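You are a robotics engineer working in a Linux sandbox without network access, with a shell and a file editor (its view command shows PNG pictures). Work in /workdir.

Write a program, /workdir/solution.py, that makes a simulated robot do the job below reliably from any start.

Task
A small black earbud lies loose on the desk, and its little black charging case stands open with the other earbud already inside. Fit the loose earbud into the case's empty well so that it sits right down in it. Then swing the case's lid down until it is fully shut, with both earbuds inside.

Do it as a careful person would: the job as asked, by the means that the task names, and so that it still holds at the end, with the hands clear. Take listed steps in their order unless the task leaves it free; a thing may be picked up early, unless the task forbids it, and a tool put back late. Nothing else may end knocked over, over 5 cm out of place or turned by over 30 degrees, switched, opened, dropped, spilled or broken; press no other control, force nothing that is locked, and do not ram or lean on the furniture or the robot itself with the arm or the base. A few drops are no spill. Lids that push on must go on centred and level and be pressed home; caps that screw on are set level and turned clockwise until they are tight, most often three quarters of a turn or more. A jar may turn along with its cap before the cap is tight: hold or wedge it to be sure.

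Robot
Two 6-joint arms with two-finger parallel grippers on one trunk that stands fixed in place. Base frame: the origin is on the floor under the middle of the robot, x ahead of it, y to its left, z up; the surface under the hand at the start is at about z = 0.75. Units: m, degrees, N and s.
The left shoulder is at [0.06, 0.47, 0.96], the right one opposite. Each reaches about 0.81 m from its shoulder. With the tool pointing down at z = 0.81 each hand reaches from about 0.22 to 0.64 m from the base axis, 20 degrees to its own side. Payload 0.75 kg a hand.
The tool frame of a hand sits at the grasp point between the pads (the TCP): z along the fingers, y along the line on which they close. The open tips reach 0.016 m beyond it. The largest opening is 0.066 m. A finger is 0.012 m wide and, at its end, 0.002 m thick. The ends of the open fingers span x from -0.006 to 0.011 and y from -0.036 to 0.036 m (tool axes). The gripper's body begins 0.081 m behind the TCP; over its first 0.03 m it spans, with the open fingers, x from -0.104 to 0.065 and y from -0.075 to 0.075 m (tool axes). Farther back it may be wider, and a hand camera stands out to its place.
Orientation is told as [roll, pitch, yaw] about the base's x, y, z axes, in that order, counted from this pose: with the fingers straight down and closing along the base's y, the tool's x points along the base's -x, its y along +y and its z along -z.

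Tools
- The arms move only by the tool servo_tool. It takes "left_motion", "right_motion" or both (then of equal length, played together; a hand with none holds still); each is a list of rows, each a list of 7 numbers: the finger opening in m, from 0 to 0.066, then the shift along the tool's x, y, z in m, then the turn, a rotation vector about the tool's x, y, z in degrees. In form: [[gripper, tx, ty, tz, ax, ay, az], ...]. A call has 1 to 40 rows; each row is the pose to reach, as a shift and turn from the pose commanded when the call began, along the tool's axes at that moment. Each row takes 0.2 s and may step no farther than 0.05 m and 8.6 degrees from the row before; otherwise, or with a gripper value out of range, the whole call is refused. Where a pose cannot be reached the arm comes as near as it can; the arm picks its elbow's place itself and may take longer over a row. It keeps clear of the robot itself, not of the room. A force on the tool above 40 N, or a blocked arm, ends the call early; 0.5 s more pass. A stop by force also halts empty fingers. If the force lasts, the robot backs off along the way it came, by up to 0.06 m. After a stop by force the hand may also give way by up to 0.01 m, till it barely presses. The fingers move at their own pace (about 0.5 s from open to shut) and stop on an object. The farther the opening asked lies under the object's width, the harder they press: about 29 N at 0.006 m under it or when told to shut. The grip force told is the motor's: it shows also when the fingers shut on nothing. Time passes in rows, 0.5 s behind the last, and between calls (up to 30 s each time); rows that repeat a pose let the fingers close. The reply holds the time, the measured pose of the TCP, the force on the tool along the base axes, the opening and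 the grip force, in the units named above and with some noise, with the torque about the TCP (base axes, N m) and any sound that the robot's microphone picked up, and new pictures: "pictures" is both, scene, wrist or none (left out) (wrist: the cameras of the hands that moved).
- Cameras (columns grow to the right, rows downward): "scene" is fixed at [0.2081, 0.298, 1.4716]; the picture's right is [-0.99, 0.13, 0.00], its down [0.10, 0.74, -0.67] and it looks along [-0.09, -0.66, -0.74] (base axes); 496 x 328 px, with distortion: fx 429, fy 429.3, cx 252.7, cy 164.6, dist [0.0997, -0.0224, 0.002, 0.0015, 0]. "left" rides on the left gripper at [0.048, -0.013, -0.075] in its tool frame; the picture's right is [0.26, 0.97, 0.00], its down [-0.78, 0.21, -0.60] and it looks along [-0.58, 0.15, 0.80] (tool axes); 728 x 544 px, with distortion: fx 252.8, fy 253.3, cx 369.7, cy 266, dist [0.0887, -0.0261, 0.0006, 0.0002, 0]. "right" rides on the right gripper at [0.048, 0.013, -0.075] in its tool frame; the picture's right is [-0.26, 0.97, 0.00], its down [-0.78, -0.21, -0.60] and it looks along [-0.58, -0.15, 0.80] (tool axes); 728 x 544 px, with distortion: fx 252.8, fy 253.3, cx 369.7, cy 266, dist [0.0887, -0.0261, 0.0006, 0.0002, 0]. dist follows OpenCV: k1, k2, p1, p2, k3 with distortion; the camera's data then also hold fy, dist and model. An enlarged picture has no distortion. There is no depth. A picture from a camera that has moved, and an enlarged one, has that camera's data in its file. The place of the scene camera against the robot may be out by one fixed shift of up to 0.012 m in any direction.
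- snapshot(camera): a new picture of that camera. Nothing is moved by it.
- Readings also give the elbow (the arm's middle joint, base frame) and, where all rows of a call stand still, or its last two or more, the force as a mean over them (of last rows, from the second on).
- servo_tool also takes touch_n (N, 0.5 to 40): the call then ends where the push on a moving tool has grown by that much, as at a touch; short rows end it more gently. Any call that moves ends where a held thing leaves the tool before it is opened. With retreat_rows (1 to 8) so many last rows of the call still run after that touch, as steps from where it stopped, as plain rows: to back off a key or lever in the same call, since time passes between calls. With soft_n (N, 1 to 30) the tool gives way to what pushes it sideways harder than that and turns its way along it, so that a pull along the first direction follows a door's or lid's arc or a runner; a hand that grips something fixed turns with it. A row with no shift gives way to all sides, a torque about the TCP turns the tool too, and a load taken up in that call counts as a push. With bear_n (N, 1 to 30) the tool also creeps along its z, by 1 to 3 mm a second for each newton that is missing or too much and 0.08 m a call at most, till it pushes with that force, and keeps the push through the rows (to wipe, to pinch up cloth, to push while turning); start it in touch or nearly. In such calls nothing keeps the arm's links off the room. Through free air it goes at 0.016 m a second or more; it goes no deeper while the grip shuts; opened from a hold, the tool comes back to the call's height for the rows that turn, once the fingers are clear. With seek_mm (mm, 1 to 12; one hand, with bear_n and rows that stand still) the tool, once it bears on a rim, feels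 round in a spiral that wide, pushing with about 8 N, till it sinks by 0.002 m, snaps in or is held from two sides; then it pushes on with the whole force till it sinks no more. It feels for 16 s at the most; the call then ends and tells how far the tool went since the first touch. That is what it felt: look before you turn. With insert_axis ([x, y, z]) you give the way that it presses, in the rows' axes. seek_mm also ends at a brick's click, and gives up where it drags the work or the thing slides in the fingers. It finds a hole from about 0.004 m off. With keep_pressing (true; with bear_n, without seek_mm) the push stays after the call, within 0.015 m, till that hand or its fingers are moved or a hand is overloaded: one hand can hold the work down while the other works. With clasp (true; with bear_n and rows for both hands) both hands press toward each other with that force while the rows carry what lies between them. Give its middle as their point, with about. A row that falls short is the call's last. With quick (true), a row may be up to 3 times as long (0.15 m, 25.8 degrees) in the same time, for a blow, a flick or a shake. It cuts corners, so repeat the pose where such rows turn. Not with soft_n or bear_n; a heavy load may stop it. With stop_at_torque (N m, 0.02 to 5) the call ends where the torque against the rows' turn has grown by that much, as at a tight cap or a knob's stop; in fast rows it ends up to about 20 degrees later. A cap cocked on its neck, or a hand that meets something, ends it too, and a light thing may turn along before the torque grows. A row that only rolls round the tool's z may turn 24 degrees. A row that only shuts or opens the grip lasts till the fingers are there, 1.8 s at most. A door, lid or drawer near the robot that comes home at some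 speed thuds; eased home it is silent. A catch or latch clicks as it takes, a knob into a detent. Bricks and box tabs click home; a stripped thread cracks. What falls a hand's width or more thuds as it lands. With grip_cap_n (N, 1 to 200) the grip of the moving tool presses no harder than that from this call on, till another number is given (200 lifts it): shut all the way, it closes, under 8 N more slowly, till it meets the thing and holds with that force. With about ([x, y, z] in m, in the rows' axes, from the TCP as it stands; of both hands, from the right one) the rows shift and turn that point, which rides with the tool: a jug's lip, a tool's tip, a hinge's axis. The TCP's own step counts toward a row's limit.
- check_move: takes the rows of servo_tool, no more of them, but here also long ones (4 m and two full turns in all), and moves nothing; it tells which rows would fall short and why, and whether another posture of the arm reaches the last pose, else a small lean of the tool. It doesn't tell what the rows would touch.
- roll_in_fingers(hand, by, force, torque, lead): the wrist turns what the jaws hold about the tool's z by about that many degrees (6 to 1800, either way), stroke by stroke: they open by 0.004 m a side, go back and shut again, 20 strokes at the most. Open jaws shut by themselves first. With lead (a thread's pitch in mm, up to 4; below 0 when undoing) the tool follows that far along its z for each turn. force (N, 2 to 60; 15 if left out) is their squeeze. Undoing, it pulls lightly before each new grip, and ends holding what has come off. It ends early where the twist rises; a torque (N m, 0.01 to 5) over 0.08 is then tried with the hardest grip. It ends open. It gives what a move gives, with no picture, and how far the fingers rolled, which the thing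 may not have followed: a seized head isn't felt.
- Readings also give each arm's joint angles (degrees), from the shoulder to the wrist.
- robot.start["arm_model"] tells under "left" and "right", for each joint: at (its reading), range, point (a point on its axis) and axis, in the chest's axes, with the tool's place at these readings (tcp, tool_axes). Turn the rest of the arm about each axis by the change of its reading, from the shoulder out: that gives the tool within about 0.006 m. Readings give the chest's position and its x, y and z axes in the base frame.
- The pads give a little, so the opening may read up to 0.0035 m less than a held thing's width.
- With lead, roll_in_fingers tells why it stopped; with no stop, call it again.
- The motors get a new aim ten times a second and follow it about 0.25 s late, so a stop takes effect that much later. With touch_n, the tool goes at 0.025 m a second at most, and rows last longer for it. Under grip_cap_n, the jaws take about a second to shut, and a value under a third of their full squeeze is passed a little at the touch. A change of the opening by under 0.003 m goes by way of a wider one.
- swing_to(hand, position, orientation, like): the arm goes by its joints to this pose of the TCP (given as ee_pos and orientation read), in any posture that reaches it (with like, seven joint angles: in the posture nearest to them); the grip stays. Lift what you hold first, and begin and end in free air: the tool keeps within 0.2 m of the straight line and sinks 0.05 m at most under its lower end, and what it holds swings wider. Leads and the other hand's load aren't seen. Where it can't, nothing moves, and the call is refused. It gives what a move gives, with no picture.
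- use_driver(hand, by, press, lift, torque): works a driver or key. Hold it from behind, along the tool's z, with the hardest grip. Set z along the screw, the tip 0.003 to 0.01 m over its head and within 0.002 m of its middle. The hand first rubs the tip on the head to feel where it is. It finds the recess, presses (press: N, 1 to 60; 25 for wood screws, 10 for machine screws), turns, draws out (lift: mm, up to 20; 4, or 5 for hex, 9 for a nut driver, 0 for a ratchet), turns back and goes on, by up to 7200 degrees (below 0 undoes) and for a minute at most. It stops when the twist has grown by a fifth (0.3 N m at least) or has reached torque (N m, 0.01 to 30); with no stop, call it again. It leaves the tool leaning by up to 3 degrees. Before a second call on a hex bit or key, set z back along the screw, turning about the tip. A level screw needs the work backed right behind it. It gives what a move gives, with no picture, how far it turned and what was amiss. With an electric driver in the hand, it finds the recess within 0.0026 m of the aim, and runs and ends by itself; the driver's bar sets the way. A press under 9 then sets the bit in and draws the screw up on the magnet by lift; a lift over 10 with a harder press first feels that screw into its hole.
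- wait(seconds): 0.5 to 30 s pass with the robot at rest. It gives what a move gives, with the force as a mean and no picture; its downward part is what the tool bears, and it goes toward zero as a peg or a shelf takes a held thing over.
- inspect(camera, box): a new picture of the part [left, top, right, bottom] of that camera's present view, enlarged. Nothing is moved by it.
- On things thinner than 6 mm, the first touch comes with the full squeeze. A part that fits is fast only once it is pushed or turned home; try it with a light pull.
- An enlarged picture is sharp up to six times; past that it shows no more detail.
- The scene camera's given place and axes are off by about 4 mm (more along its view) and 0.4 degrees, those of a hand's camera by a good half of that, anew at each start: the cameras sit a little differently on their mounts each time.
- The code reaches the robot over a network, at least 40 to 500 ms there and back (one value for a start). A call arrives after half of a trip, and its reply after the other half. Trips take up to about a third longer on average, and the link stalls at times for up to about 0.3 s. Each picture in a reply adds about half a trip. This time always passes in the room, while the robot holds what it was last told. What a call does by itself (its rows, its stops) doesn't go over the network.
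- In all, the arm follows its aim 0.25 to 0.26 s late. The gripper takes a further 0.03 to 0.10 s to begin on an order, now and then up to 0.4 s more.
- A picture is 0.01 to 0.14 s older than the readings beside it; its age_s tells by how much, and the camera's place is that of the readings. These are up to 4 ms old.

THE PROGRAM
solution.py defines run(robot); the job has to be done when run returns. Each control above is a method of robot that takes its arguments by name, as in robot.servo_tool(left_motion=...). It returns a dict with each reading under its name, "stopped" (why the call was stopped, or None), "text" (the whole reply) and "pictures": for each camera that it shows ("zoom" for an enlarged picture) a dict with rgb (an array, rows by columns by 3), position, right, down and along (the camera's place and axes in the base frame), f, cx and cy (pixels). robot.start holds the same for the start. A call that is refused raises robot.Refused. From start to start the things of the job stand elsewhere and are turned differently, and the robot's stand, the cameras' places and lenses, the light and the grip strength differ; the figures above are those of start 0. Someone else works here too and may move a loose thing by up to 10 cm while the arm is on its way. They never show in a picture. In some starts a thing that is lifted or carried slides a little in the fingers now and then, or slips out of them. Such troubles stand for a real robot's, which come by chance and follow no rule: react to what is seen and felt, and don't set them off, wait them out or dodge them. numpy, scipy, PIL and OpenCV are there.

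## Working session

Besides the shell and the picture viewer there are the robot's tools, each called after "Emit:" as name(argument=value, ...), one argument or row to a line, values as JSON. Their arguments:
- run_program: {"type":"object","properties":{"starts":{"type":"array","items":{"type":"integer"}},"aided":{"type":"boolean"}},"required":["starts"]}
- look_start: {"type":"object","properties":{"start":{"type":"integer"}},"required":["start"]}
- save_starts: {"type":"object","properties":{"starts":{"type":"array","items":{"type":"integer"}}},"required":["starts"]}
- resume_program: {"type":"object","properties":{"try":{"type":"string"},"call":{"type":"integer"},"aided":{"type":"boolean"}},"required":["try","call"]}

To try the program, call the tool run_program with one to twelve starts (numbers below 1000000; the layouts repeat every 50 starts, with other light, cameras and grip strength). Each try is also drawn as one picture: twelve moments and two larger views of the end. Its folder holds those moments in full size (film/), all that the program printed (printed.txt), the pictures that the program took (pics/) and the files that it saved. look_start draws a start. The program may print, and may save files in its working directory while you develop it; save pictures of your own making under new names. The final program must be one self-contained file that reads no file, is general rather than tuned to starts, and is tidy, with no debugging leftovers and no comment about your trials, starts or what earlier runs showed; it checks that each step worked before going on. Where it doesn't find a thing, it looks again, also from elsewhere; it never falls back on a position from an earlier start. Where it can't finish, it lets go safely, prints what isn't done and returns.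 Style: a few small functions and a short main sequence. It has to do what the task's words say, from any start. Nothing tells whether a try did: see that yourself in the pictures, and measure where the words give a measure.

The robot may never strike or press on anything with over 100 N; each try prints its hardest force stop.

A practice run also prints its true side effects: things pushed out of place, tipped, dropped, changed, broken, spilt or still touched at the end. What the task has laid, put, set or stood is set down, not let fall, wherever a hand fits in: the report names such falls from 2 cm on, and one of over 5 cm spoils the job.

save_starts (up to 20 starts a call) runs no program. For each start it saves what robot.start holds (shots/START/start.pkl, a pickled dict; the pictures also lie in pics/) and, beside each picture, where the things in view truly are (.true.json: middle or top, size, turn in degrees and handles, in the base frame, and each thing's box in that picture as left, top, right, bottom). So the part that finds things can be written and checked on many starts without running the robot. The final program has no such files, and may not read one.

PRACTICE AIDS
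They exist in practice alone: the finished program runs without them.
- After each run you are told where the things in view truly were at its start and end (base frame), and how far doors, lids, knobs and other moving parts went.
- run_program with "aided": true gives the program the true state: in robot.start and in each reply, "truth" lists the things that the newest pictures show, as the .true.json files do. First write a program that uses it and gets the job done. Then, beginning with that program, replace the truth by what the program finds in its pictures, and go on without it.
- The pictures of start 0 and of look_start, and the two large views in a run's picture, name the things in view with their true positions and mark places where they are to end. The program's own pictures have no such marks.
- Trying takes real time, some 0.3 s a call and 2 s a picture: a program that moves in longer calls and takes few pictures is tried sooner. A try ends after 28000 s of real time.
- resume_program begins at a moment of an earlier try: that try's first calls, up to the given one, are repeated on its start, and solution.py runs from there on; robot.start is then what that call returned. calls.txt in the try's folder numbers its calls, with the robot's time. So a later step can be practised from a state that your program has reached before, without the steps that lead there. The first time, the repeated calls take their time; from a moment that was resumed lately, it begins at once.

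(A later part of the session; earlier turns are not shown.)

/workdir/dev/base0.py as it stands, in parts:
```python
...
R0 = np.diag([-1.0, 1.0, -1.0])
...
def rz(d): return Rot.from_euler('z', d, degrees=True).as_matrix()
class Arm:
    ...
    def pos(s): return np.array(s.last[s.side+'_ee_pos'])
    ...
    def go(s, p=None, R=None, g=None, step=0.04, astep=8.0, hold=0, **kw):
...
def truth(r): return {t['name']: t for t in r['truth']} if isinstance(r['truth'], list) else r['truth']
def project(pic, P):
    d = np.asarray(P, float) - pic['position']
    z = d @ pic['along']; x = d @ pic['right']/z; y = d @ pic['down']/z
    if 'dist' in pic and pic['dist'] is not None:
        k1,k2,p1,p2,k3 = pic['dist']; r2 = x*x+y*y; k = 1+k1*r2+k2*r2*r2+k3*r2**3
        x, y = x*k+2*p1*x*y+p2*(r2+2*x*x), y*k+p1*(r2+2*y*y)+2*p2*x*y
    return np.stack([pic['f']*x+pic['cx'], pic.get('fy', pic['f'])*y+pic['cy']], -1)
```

Emit:
run_program(
  starts=[2],
  aided=true,
)

```text
start 2: the program ran to its end; ended at 23 s after 28 calls; force stops 0; side effects: none; picture: runs/005_start2/film.png
truly, at the start (base frame, m): left earbud middle [0.251, -0.013, 0.759], turned 58.0 degrees; left earbud well top [0.28, -0.135, 0.754], turned -88.0 degrees; earbud case lid middle [0.309, -0.15, 0.784], turned to 105.0 degrees (shut 0.0, open 105.0); keyboard right alt key middle [0.389, -0.01, 0.759], slid to -0.0 (shut 0.0, open 0.002); keyboard menu key middle [0.387, -0.038, 0.759], slid to -0.0 (shut 0.0, open 0.002); keyboard right control key middle [0.386, -0.066, 0.759], slid to -0.0 (shut 0.0, open 0.002); keyboard slash key middle [0.407, -0.021, 0.759], slid to -0.0 (shut 0.0, open 0.002); keyboard dot key middle [0.408, -0.002, 0.759], slid to -0.0 (shut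 0.0, open 0.002); keyboard right shift key middle [0.405, -0.055, 0.759], slid to -0.0 (shut 0.0, open 0.002); keyboard comma key middle [0.409, 0.016, 0.759], slid to -0.0 (shut 0.0, open 0.002); keyboard left arrow key middle [0.384, -0.093, 0.759], slid to -0.0 (shut 0.0, open 0.002); keyboard space key middle [0.393, 0.064, 0.759], slid to -0.0 (shut 0.0, open 0.002); keyboard m key middle [0.41, 0.035, 0.759], slid to -0.0 (shut 0.0, open 0.002); left monitor power button middle [0.493, -0.266, 1.101], slid to -0.0 (shut 0.0, open 0.002); keyboard down arrow key middle [0.383, -0.112, 0.759], slid to -0.0 (shut 0.0, open 0.002); keyboard semicolon key middle [0.426, -0.012, 0.759], slid to -0.0 (shut 0.0, open 0.002)
truly, at the end (base frame, m): left earbud middle [0.251, -0.013, 0.759], turned 58.0 degrees; left earbud well top [0.28, -0.135, 0.754], turned -88.0 degrees; earbud case lid middle [0.309, -0.15, 0.784], turned to 105.0 degrees (shut 0.0, open 105.0); keyboard right alt key middle [0.389, -0.01, 0.759], slid to -0.0 (shut 0.0, open 0.002); keyboard menu key middle [0.387, -0.038, 0.759], slid to -0.0 (shut 0.0, open 0.002); earbud case middle [0.28, -0.15, 0.759], turned -90.0 degrees; keyboard right control key middle [0.386, -0.066, 0.759], slid to -0.0 (shut 0.0, open 0.002); keyboard left arrow key middle [0.384, -0.093, 0.759], slid to -0.0 (shut 0.0, open 0.002); right earbud middle [0.28, -0.165, 0.763], turned -90.0 degrees; keyboard slash key middle [0.407, -0.021, 0.759], slid to -0.0 (shut 0.0, open 0.002); keyboard dot key middle [0.408, -0.002, 0.759], slid to -0.0 (shut 0.0, open 0.002); keyboard right shift key middle [0.405, -0.055, 0.759], slid to -0.0 (shut 0.0, open 0.002); keyboard comma key middle [0.409, 0.016, 0.759], slid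 to -0.0 (shut 0.0, open 0.002); keyboard space key middle [0.393, 0.064, 0.759], slid to -0.0 (shut 0.0, open 0.002); keyboard down arrow key middle [0.383, -0.112, 0.759], slid to -0.0 (shut 0.0, open 0.002); keyboard m key middle [0.41, 0.035, 0.759], slid to -0.0 (shut 0.0, open 0.002)
truly, parts that move: earbud case lid turns from 0 (shut) to 105 (open) degrees: 105 at the start, 105 to 105 on the way, 105 at the end; keyboard right alt key slides from 0 (shut) to 2 (open) mm: -0 at the start, -0 to -0 on the way, -0 at the end; keyboard menu key slides from 0 (shut) to 2 (open) mm: -0 at the start, -0 to -0 on the way, -0 at the end; keyboard right control key slides from 0 (shut) to 2 (open) mm: -0 at the start, -0 to -0 on the way, -0 at the end; keyboard slash key slides from 0 (shut) to 2 (open) mm: -0 at the start, -0 to -0 on the way, -0 at the end; keyboard dot key slides from 0 (shut) to 2 (open) mm: -0 at the start, -0 to -0 on the way, -0 at the end; keyboard right shift key slides from 0 (shut) to 2 (open) mm: -0 at the start, -0 to -0 on the way, -0 at the end; keyboard comma key slides from 0 (shut) to 2 (open) mm: -0 at the start, -0 to -0 on the way, -0 at the end
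5.2]
right_elbow: [0.1228, -0.3789, 1.2477]
right joints allow a turn about the tool's z of: [120.0, -230.0]
chest position: [-0.0001, 0.0, 0.9599]
chest axes: [[1.0, 0.0, 0.0], [0.0, 1.0, 0.0], [0.0, 0.0, 1.0]]
 t 4.8 cmd [ 0.28 -0.15  0.83] read [0.2828, -0.149, 0.8367] [0.4, -0.6, 0.1] F [2.5, 2.5, 5.3] open 0.066 0.2 stop None
{'position': array([ 0.2348, -0.1362,  0.9097]), 'right': array([0.2559, 0.9666, 0.011 ]), 'down': array([ 0.7692, -0.2106,  0.6033]), 'along': array([ 0.5855, -0.146 , -0.7974]), 'f': 876.9, 'cx': 384.6, 'cy': 570.2, 'age_s': 0.025, 'rgb': (543, 728, 3)}
 t 5.8 cmd [ 0.26 -0.15  0.81] read [0.2646, -0.1481, 0.8163] [0.4, -0.7, 0.0] F [3.3, 3.5, 6.3] open 0.066 0.0 stop None
{'position': array([ 0.2155, -0.1353,  0.8896]), 'right': array([0.2564, 0.9665, 0.0111]), 'down': array([ 0.7692, -0.211 ,  0.6032]), 'along': array([ 0.5854, -0.1461, -0.7975]), 'f': 776.3, 'cx': 360.1, 'cy': 396.2, 'age_s': 0.031, 'rgb': (543, 728, 3)}
 t 9.0 cmd [ 0.251 -0.013  0.799] read [0.2535, -0.0124, 0.8055] [0.1, -0.6, 0.1] F [2.4, 4.3, 5.1] open 0.066 0.0 stop None
{'position': array([0.205 , 0.0009, 0.8783]), 'right': array([0.2553, 0.9668, 0.0075]), 'down': array([ 0.7701, -0.2081,  0.603 ]), 'along': array([ 0.5845, -0.1482, -0.7978]), 'f': 1541.7, 'cx': 398.2, 'cy': 691.3, 'age_s': 0.054, 'rgb': (543, 728, 3)}
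 t 13.1 cmd [ 0.251 -0.013  0.799] read [0.2538, -0.0109, 0.8035] [0.5, -0.2, -59.7] F [1.8, 4.6, 5.0] open 0.066 0.0 stop None
{'position': array([0.2402, 0.0375, 0.8766]), 'right': array([0.9644, 0.2644, 0.0086]), 'down': array([ 0.2073, -0.7759,  0.5959]), 'along': array([ 0.1642, -0.5729, -0.803 ]), 'f': 1541.7, 'cx': 416.1, 'cy': 625.9, 'age_s': 0.056, 'rgb': (543, 728, 3)}
 t 18.4 cmd [ 0.251 -0.013  0.799] read [0.2534, -0.0121, 0.805] [-0.4, -0.4, 59.9] F [1.1, 5.7, 4.8] open 0.066 0.0 stop None
{'position': array([ 0.2183, -0.0465,  0.8779]), 'right': array([-0.7074,  0.7068, -0.0027]), 'down': array([0.5615, 0.5643, 0.6052]), 'along': array([ 0.4293,  0.4266, -0.7961]), 'f': 1542.8, 'cx': 356.2, 'cy': 703.7, 'age_s': 0.044, 'rgb': (543, 728, 3)}
 t 22.4 cmd [ 0.251 -0.013  0.799] read [0.2539, -0.0108, 0.8039] [-0.6, 0.1, 120.0] F [2.1, 5.4, 4.7] open 0.066 0.1 stop None
{'position': array([ 0.2664, -0.058 ,  0.8774]), 'right': array([-0.9656, -0.2599, -0.0104]), 'down': array([-0.2139,  0.7709,  0.5999]), 'along': array([-0.1479,  0.5815, -0.7999]), 'f': 1542.8, 'cx': 313.9, 'cy': 685.8, 'age_s': 0.056, 'rgb': (543, 728, 3)}
```

```bash
cd /workdir/runs/005_start2; ls . pics film; cat printed.txt | head -40; cat calls.txt | head -40
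```

```text
.:
calls.txt
film
film.png
pics
printed.txt
solution.py

film:
00_0s.png
01_0s.png
02_6s.png
03_6s.png
04_6s.png
05_12s.png
06_12s.png
07_18s.png
08_18s.png
09_18s.png
10_23s.png
11_23s.png

pics:
000_left.json
000_left.png
000_right.json
000_right.png
000_scene.json
000_scene.png
004_right.json
004_right.png
005_zoom.json
005_zoom.png
008_right.json
008_right.png
009_zoom.json
009_zoom.png
013_right.json
013_right.png
014_zoom.json
014_zoom.png
019_right.json
019_right.png
020_zoom.json
020_zoom.png
025_right.json
025_right.png
026_zoom.json
026_zoom.png
030_right.json
030_right.png
031_zoom.json
031_zoom.png
/workdir/runs/005_start2 ['.link', 'solution.py', 'printed.txt', 'pics'] True
<class 'list'> ['Refused', '__class__', '__delattr__', '__dict__', '__dir__', '__doc__', '__eq__', '__firstlineno__', '__format__', '__ge__', '__getattr__', '__getattribute__', '__getstate__', '__gt__', '__hash__', '__init__', '__init_subclass__', '__le__', '__lt__', '__module__', '__ne__', '__new__', '__reduce__', '__reduce_ex__', '__repr__', '__setattr__', '__sizeof__', '__static_attributes__', '__str__', '__subclasshook__', '__weakref__', '_answer', '_n', 'start']
{'left earbud': {'name': 'left earbud', 'centre': [0.251, -0.013, 0.759], 'size': [0.016, 0.018, 0.018], 'yaw': 58.0, 'tilt': 0, 'foot_top_z': [0.75, 0.768]}, 'left earbud well': {'name': 'left earbud well', 'top': [0.28, -0.135, 0.754], 'size': [0.019, 0.021], 'yaw': -88.0}, 'earbud case lid': {'name': 'earbud case lid', 'centre': [0.309, -0.15, 0.784], 'handles': [[0.309, -0.15, 0.802]], 'moves': 'turns', 'axis': [0.0, 1.0, 0.0], 'pivot': [0.297, -0.15, 0.769], 'now': 105.0, 'shut_open': [0.0, 105.0]}, 'left monitor power button': {'name': 'left monitor power button', 'centre': [0.493, -0.266, 1.101], 'moves':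 'slides', 'axis': [1.0, -0.1, 0.01], 'now': -0.0, 'shut_open': [0.0, 0.002]}}
 t 2.0 cmd [0.3  0.25 1.  ] read [0.3013, 0.247, 0.9967] [0.3, 0.7, -0.3] F [10.3, -9.7, -0.1] open 0.0657 0.0 stop None
 t 3.6 cmd [ 0.28 -0.15  0.92] read [0.2795, -0.1562, 0.9224] [-0.4, -0.1, 0.0] F [-7.9, -11.8, -1.8] open 0.066 0.0 stop None
t: 3.6
left_ee_pos: [0.3009, 0.249, 0.9966]
left_orientation: [0.3, 0.8, -0.2]
left_wrist_force: [8.3, -9.1, 0.0]
left_wrist_torque: [-0.18, -0.38, 0.03]
left_opening: 0.0657
left_gripper_force: 0.1
left_joint angles: [42.3, -4.2, 0.0, 107.1, 0.3, 77.9, 42.0]
left_elbow: [0.0859, 0.4444, 1.2632]
right_ee_pos: [0.2795, -0.1562, 0.9224]
right_orientation: [-0.4, -0.1, 0.0]
right_wrist_force: [-7.9, -11.8, -1.8]
right_wrist_torque: [-0.26, 0.28, -0.04]
right_opening: 0.066
right_gripper_force: 0.0
right_joint angles: [55.2, 9.9, 0.0, 104.3, -0.3, 66.0, 55.2]
right_elbow: [0.1228, -0.3789, 1.2477]
right joints allow a turn about the tool's z of: [120.0, -230.0]
chest position: [-0.0001, 0.0, 0.9599]
chest axes: [[1.0, 0.0, 0.0], [0.0, 1.0, 0.0], [0.0, 0.0, 1.0]]
 t 4.8 cmd [ 0.28 -0.15  0.83] read [0.2828, -0.149, 0.8367] [0.4, -0.6, 0.1] F [2.5, 2.5, 5.3] open 0.066 0.2 stop None
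{'position': array([ 0.2348, -0.1362,  0.9097]), 'right': array([0.2559, 0.9666, 0.011 ]), 'down': array([ 0.7692, -0.2106,  0.6033]), 'along': array([ 0.5855, -0.146 , -0.7974]), 'f': 876.9, 'cx': 384.6, 'cy': 570.2, 'age_s': 0.025, 'rgb': (543, 728, 3)}
 t 5.8 cmd [ 0.26 -0.15  0.81] read [0.2646, -0.1481, 0.8163] [0.4, -0.7, 0.0] F [3.3, 3.5, 6.3] open 0.066 0.0 stop None
{'position': array([ 0.2155, -0.1353,  0.8896]), 'right': array([0.2564, 0.9665, 0.0111]), 'down': array([ 0.7692, -0.211 ,  0.6032]), 'along': array([ 0.5854, -0.1461, -0.7975]), 'f': 776.3, 'cx': 360.1, 'cy': 396.2, 'age_s': 0.031, 'rgb': (543, 728, 3)}
 t 9.0 cmd [ 0.251 -0.013  0.799] read [0.2535, -0.0124, 0.8055] [0.1, -0.6, 0.1] F [2.4, 4.3, 5.1] open 0.066 0.0 stop None
{'position': array([0.205 , 0.0009, 0.8783]), 'right': array([0.2553, 0.9668, 0.0075]), 'down': array([ 0.7701, -0.2081,  0.603 ]), 'along': array([ 0.5845, -0.1482, -0.7978]), 'f': 1541.7, 'cx': 398.2, 'cy': 691.3, 'age_s': 0.054, 'rgb': (543, 728, 3)}
 t 13.1 cmd [ 0.251 -0.013  0.799] read [0.2538, -0.0109, 0.8035] [0.5, -0.2, -59.7] F [1.8, 4.6, 5.0] open 0.066 0.0 stop None
{'position': array([0.2402, 0.0375, 0.8766]), 'right': array([0.9644, 0.2644, 0.0086]), 'down': array([ 0.2073, -0.7759,  0.5959]), 'along': array([ 0.1642, -0.5729, -0.803 ]), 'f': 1541.7, 'cx': 416.1, 'cy': 625.9, 'age_s': 0.056, 'rgb': (543, 728, 3)}
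 t 18.4 cmd [ 0.251 -0.013  0.799] read [0.2534, -0.0121, 0.805] [-0.4, -0.4, 59.9] F [1.1, 5.7, 4.8] open 0.066 0.0 stop None
{'position': array([ 0.2183, -0.0465,  0.8779]), 'right': array([-0.7074,  0.7068, -0.0027]), 'down': array([0.5615, 0.5643, 0.6052]), 'along': array([ 0.4293,  0.4266, -0.7961]), 'f': 1542.8, 'cx': 356.2, 'cy': 703.7, 'age_s': 0.044, 'rgb': (543, 728, 3)}
 t 22.4 cmd [ 0.251 -0.013  0.799] read [0.2539, -0.0108, 0.8039] [-0.6, 0.1, 120.0] F [2.1, 5.4, 4.7] open 0.066 0.1 stop None
{'position': array([ 0.2664, -0.058 ,  0.8774]), 'right': array([-0.9656, -0.2599, -0.0104]), 'down': array([-0.2139,  0.7709,  0.5999]), 'along': array([-0.1479,  0.5815, -0.7999]), 'f': 1542.8, 'cx': 313.9, 'cy': 685.8, 'age_s': 0.056, 'rgb': (543, 728, 3)}
1 2.0 s servo_tool
2 3.6 s servo_tool
3 4.8 s servo_tool
4 4.8 s snapshot
5 5.0 s inspect
6 5.8 s servo_tool
7 5.9 s snapshot
8 6.0 s inspect
9 7.4 s servo_tool
10 8.2 s servo_tool
11 9.0 s servo_tool
12 9.1 s snapshot
13 9.2 s inspect
14 10.0 s servo_tool
15 12.3 s servo_tool
16 13.1 s servo_tool
17 13.1 s snapshot
18 13.2 s inspect
19 14.1 s servo_tool
20 17.7 s servo_tool
21 18.4 s servo_tool
22 18.5 s snapshot
23 18.6 s inspect
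24 19.5 s servo_tool
25 21.6 s servo_tool
26 22.4 s servo_tool
27 22.5 s snapshot
28 22.6 s inspect
```

View /workdir/runs/005_start2/film.png

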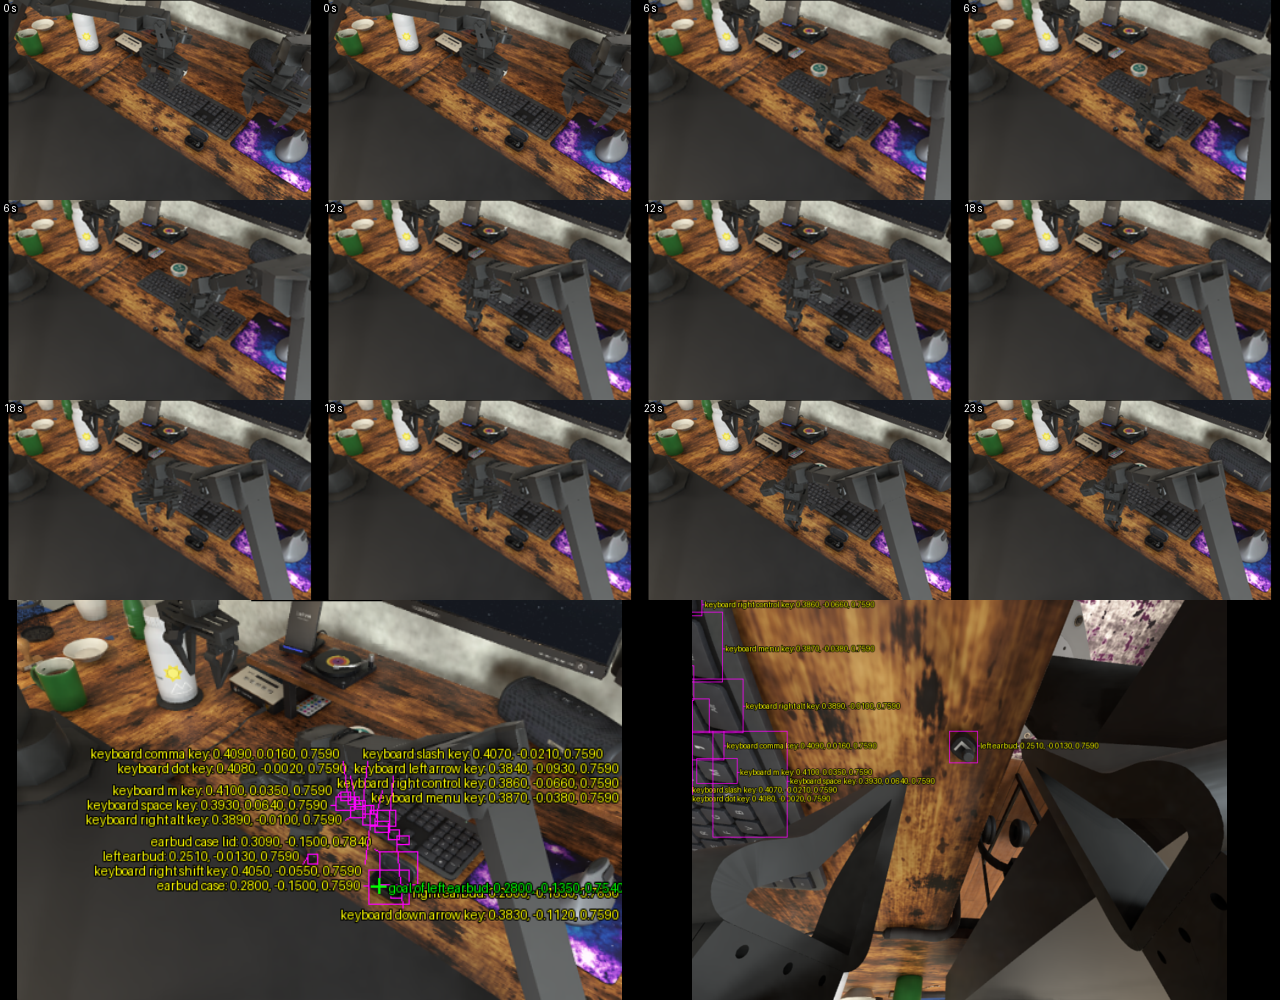

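```bash
cd /workdir; cat > dev/mont.py <<'E'
import sys, glob, numpy as np
from PIL import Image, ImageDraw
def mont(files, out, cols=3, w=None, gamma=1.0, labels=None):
    ims=[Image.open(f).convert('RGB') if isinstance(f,str) else Image.fromarray(f) for f in files]
    if w: ims=[i.resize((w,int(i.height*w/i.width)),Image.LANCZOS) for i in ims]
    W=max(i.width for i in ims);H=max(i.height for i in ims)
    M=Image.new('RGB',(W*cols,H*((len(ims)+cols-1)//cols)))
    for k,i in enumerate(ims):
        if gamma!=1: i=Image.fromarray((255*(np.asarray(i)/255.)**gamma).astype(np.uint8))
        lab = labels[k] if labels else (files[k].split('/')[-1] if isinstance(files[k],str) else str(k))
        ImageDraw.Draw(i).text((3,3),lab,fill=(0,255,0))
        M.paste(i,((k%cols)*W,(k//cols)*H))
    M.save(out)
if __name__=='__main__':
    mont(sys.argv[5:],sys.argv[1],int(sys.argv[2]),int(sys.argv[3]),float(sys.argv[4]))
E
P=runs/005_start2/pics; python3 dev/mont.py pics/m.png 2 728 0.7 $P/004_right.png $P/005_zoom.png $P/008_right.png $P/009_zoom.png; python3 dev/mont.py pics/m2.png 2 728 0.7 $P/014_zoom.png $P/020_zoom.png $P/026_zoom.png $P/031_zoom.png
```

```text
(no output)
```

View /workdir/pics/m.png

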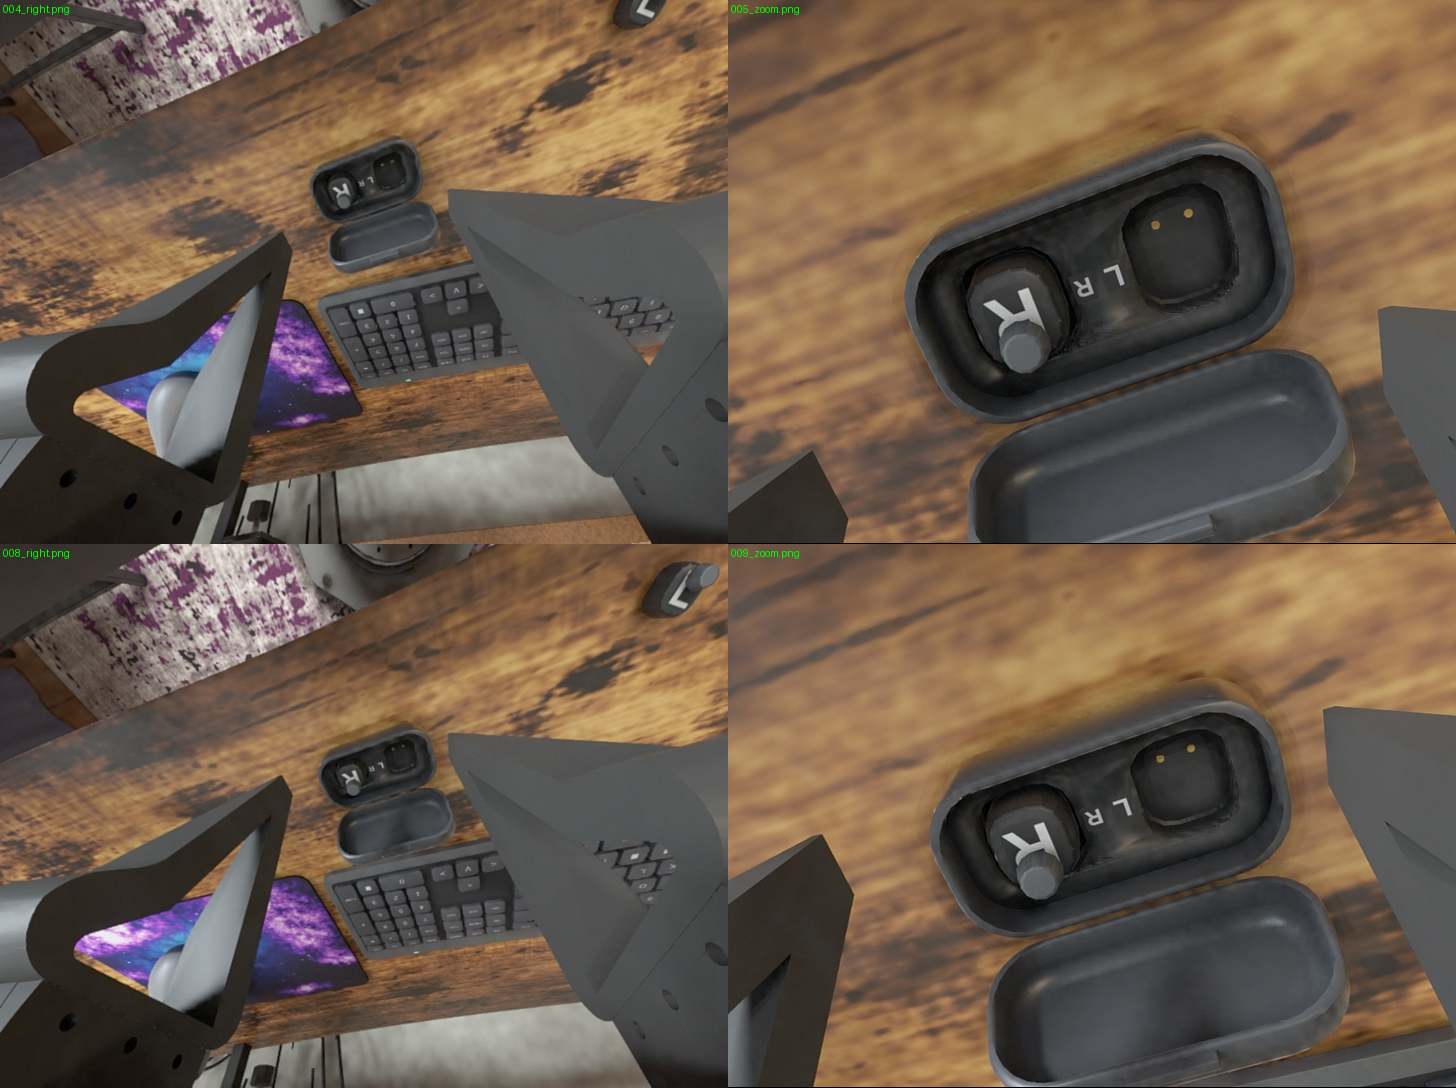

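View /workdir/pics/m2.png

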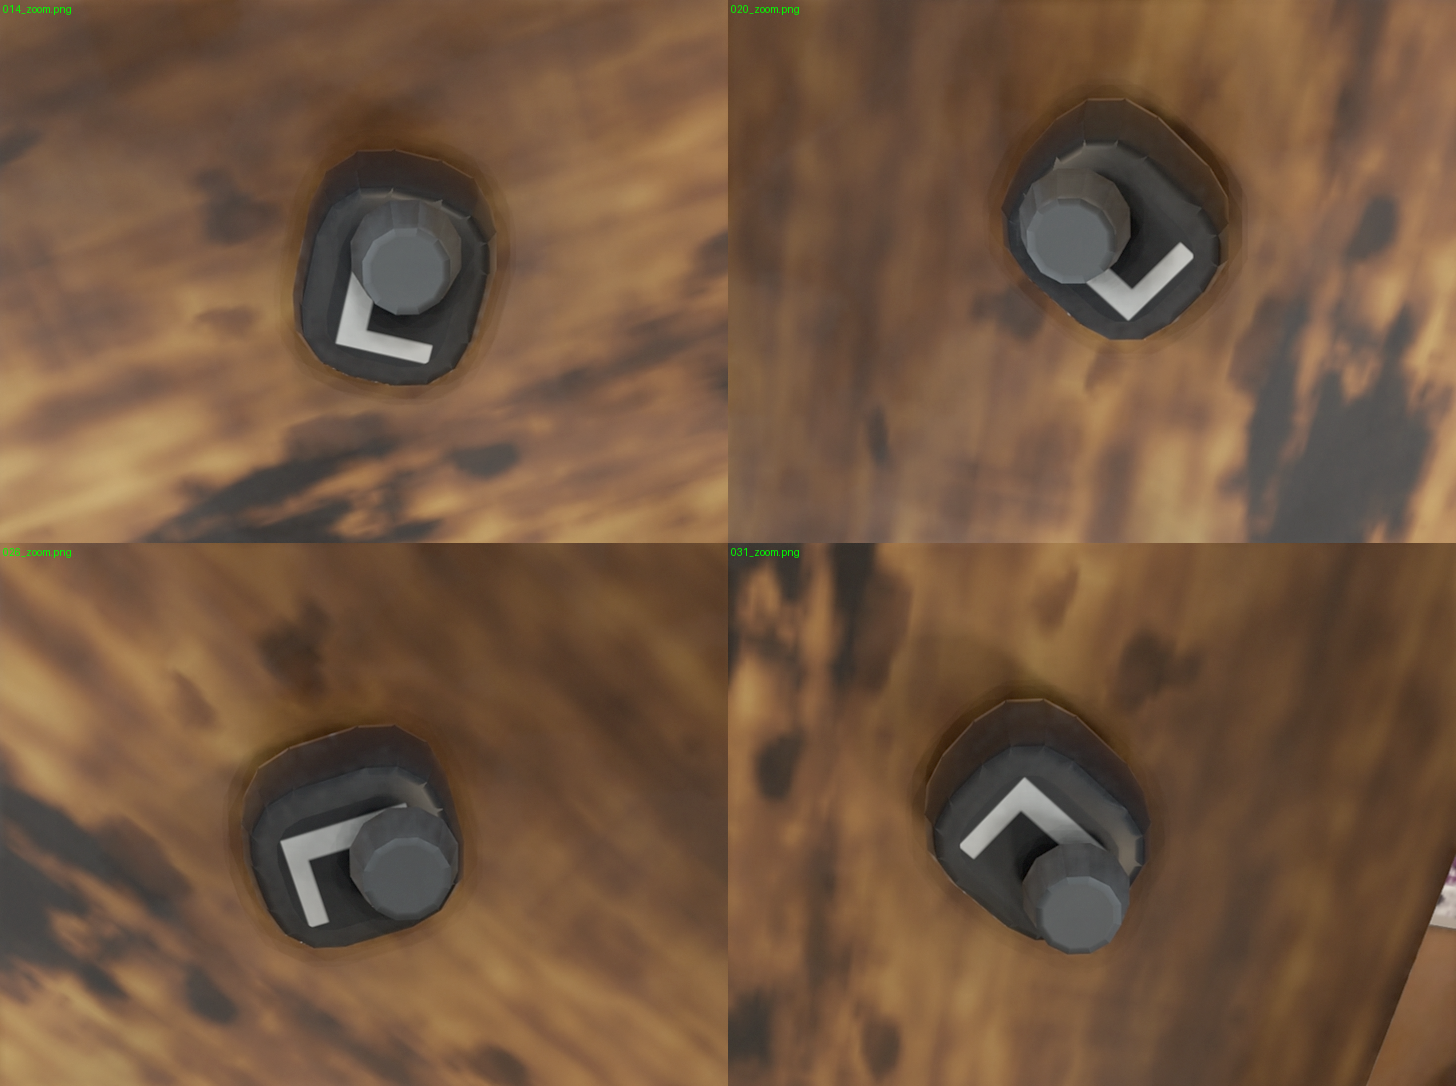

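```bash
cd /workdir; cat > dev/t_plat.py <<'E'
import pickle,numpy as np
def ray(p,u,v):
    return p['position'], p['along']+p['right']*(u-p['cx'])/p['f']+p['down']*(v-p['cy'])/p['f']
A=[];b=[]
for i,uv in [(0,(232,200)),(3,(200,257)),(1,(200,240)),(19,(275,180))]:
    p=pickle.load(open(f'shots/{i}/start.pkl','rb'))['pictures']['scene']
    o,d=ray(p,*uv); n=np.array([d[2],-d[0]]);n/=np.linalg.norm(n);A.append(n);b.append(n@o[[0,2]])
print(np.linalg.lstsq(np.array(A),np.array(b),rcond=None))
E
python3 dev/t_plat.py
cat > dev/e2.py <<'E'
def ry(d): return Rot.from_euler('y', d, degrees=True).as_matrix()
def run(robot):
    T = truth(robot.start)
    bud = np.array(T['left earbud']['centre']); well = np.array(T['left earbud well']['top'])
    L = Arm(robot,'left'); A = Arm(robot,'right')
    L.go([0.3,0.25,1.0])
    log=[]
    def zoom(P, size, tag):
        r = robot.wait(seconds=0.5)
        pic = robot.snapshot(camera='right')['pictures']['right']
        u,v = project(pic,P); half=max(46,size/np.linalg.norm(P-pic['position'])*pic['f'])
        box=[int(u-half*4/3),int(v-half),int(u+half*4/3),int(v+half)]
        try: z = robot.inspect(camera='right', box=box)['pictures']['zoom']
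        except robot.Refused as e: print(e); z=None
        log.append(dict(tag=tag,full=pic,zoom=z,read={k:v for k,v in r.items() if k not in('pictures','truth')},cmd=(A.p,A.R),box=box))
    A.go([0.28,-0.15,0.92], R0)
    c=np.array([0.29,-0.15,0.77])
    for yaw,tilt,off in [(0,0,[-.01,0,.055]),(0,-15,[0.0,0,.06]),(0,15,[-.02,0,.055]),(45,0,[-.02,-.02,.055]),(90,0,[0,0,.06]),(90,-25,[-0.01,-0.04,.06]),(135,0,[0,0,.06]),(180,0,[0,0,.06]),(180,-25,[0.02,0,.06]),(90,0,[0,0,.09]),(0,0,[0,0,.09]),(-45,0,[-.02,.02,.055]),(-90,0,[0,0,.06]),(-90,-25,[-.01,.04,.06])]:
        A.go(c+off, rz(yaw)@ry(tilt)@R0); zoom(c,0.04,'case')
    A.go(A.p+[0,0,0.03]); A.go(bud+[0,0,0.08], rz(-90)@R0)
    for yaw,tilt,off in [(-90,0,[0,0,.04]),(-90,-30,[0,0.01,.025]),(-30,0,[0,0,.04]),(0,15,[0,0,.04]),(30,0,[0,0,.04]),(58,-30,[0,-.01,.025]),(90,-30,[0,-.01,.025]),(90,0,[0,0,.04]),(148,-30,[0.01,0,.025]),(148,0,[0,0,.04]),(210,0,[0,0,.04]),(230,-30,[0.007,0.007,.025])]:
        while np.degrees(np.linalg.norm(Rot.from_matrix(A.R.T@rz(yaw)@ry(tilt)@R0).as_rotvec()))>170: break
        A.go(bud+off, rz(yaw)@ry(tilt)@R0); zoom(bud,0.015,'bud')
    A.go(bud+[0,0,.06], rz(120)@R0); A.go(R=R0)
    for g in [0.066,0.04,0.024,0.016,0.008,0.0]:
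        A.go(g=g,hold=4); zoom(A.pos()+[0,0,-0.01],0.03,'finger')
    pickle.dump(log,open('log.pkl','wb'))
E
cat dev/base0.py dev/e2.py > solution.py
```

```text
(array([0.18779383, 0.76946095]), array([0.00043708]), np.int32(2), array([1.90574467, 0.60674317]))
```

Emit:
run_program(
  starts=[2],
  aided=true,
)

```text
start 2: the program ran to its end; ended at 110 s after 134 calls; force stops 0; side effects: none; picture: runs/006_start2/film.png
truly, at the start (base frame, m): left earbud middle [0.251, -0.013, 0.759], turned 58.0 degrees; left earbud well top [0.28, -0.135, 0.754], turned -88.0 degrees; earbud case lid middle [0.309, -0.15, 0.784], turned to 105.0 degrees (shut 0.0, open 105.0); keyboard right alt key middle [0.389, -0.01, 0.759], slid to -0.0 (shut 0.0, open 0.002); keyboard menu key middle [0.387, -0.038, 0.759], slid to -0.0 (shut 0.0, open 0.002); keyboard right control key middle [0.386, -0.066, 0.759], slid to -0.0 (shut 0.0, open 0.002); keyboard slash key middle [0.407, -0.021, 0.759], slid to -0.0 (shut 0.0, open 0.002); keyboard dot key middle [0.408, -0.002, 0.759], slid to -0.0 (shut 0.0, open 0.002); keyboard right shift key middle [0.405, -0.055, 0.759], slid to -0.0 (shut 0.0, open 0.002); keyboard comma key middle [0.409, 0.016, 0.759], slid to -0.0 (shut 0.0, open 0.002); keyboard left arrow key middle [0.384, -0.093, 0.759], slid to -0.0 (shut 0.0, open 0.002); keyboard space key middle [0.393, 0.064, 0.759], slid to -0.0 (shut 0.0, open 0.002); keyboard m key middle [0.41, 0.035, 0.759], slid to -0.0 (shut 0.0, open 0.002); left monitor power button middle [0.493, -0.266, 1.101], slid to -0.0 (shut 0.0, open 0.002); keyboard down arrow key middle [0.383, -0.112, 0.759], slid to -0.0 (shut 0.0, open 0.002); keyboard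 semicolon key middle [0.426, -0.012, 0.759], slid to -0.0 (shut 0.0, open 0.002)
truly, at the end (base frame, m): left earbud middle [0.251, -0.013, 0.759], turned 58.0 degrees; left earbud well top [0.28, -0.135, 0.754], turned -88.0 degrees; earbud case lid middle [0.309, -0.15, 0.784], turned to 105.0 degrees (shut 0.0, open 105.0); earbud case middle [0.28, -0.15, 0.759], turned -90.0 degrees; keyboard menu key middle [0.387, -0.038, 0.759], slid to -0.0 (shut 0.0, open 0.002); keyboard right alt key middle [0.389, -0.01, 0.759], slid to -0.0 (shut 0.0, open 0.002); keyboard right control key middle [0.386, -0.066, 0.759], slid to -0.0 (shut 0.0, open 0.002); right earbud middle [0.28, -0.165, 0.763], turned -90.0 degrees; keyboard left arrow key middle [0.384, -0.093, 0.759], slid to -0.0 (shut 0.0, open 0.002); keyboard slash key middle [0.407, -0.021, 0.759], slid to -0.0 (shut 0.0, open 0.002); keyboard right shift key middle [0.405, -0.055, 0.759], slid to -0.0 (shut 0.0, open 0.002); keyboard dot key middle [0.408, -0.002, 0.759], slid to -0.0 (shut 0.0, open 0.002); keyboard down arrow key middle [0.383, -0.112, 0.759], slid to -0.0 (shut 0.0, open 0.002); keyboard comma key middle [0.409, 0.016, 0.759], slid to -0.0 (shut 0.0, open 0.002); keyboard space key middle [0.393, 0.064, 0.759], slid to -0.0 (shut 0.0, open 0.002); keyboard m key middle [0.41, 0.035, 0.759], slid to -0.0 (shut 0.0, open 0.002)
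truly, parts that move: earbud case lid turns from 0 (shut) to 105 (open) degrees: 105 at the start, 105 to 105 on the way, 105 at the end; keyboard right alt key slides from 0 (shut) to 2 (open) mm: -0 at the start, -0 to -0 on the way, -0 at the end; keyboard menu key slides from 0 (shut) to 2 (open) mm: -0 at the start, -0 to -0 on the way, -0 at the end; keyboard right control key slides from 0 (shut) to 2 (open) mm: -0 at the start, -0 to -0 on the way, -0 at the end; keyboard slash key slides from 0 (shut) to 2 (open) mm: -0 at the start, -0 to -0 on the way, -0 at the end; keyboard dot key slides from 0 (shut) to 2 (open) mm: -0 at the start, -0 to -0 on the way, -0 at the end; keyboard right shift key slides from 0 (shut) to 2 (open) mm: -0 at the start, -0 to -0 on the way, -0 at the end; keyboard comma key slides from 0 (shut) to 2 (open) mm: -0 at the start, -0 to -0 on the way, -0 at the end
```

```bash
cd /workdir; cat runs/006_start2/printed.txt; python3 -c "
import pickle,sys
sys.path.insert(0,'dev')
from mont import mont
L=pickle.load(open('runs/006_start2/log.pkl','rb'))
for tag in ['case','bud','finger']:
    I=[k for k,l in enumerate(L) if l['tag']==tag and l['zoom']]
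    mont([L[k]['zoom']['rgb'] for k in I],f'pics/{tag}.png',4 if tag!='finger' else 3,480,0.65,[str(k) for k in I])
"
```

```text
(no output)
```

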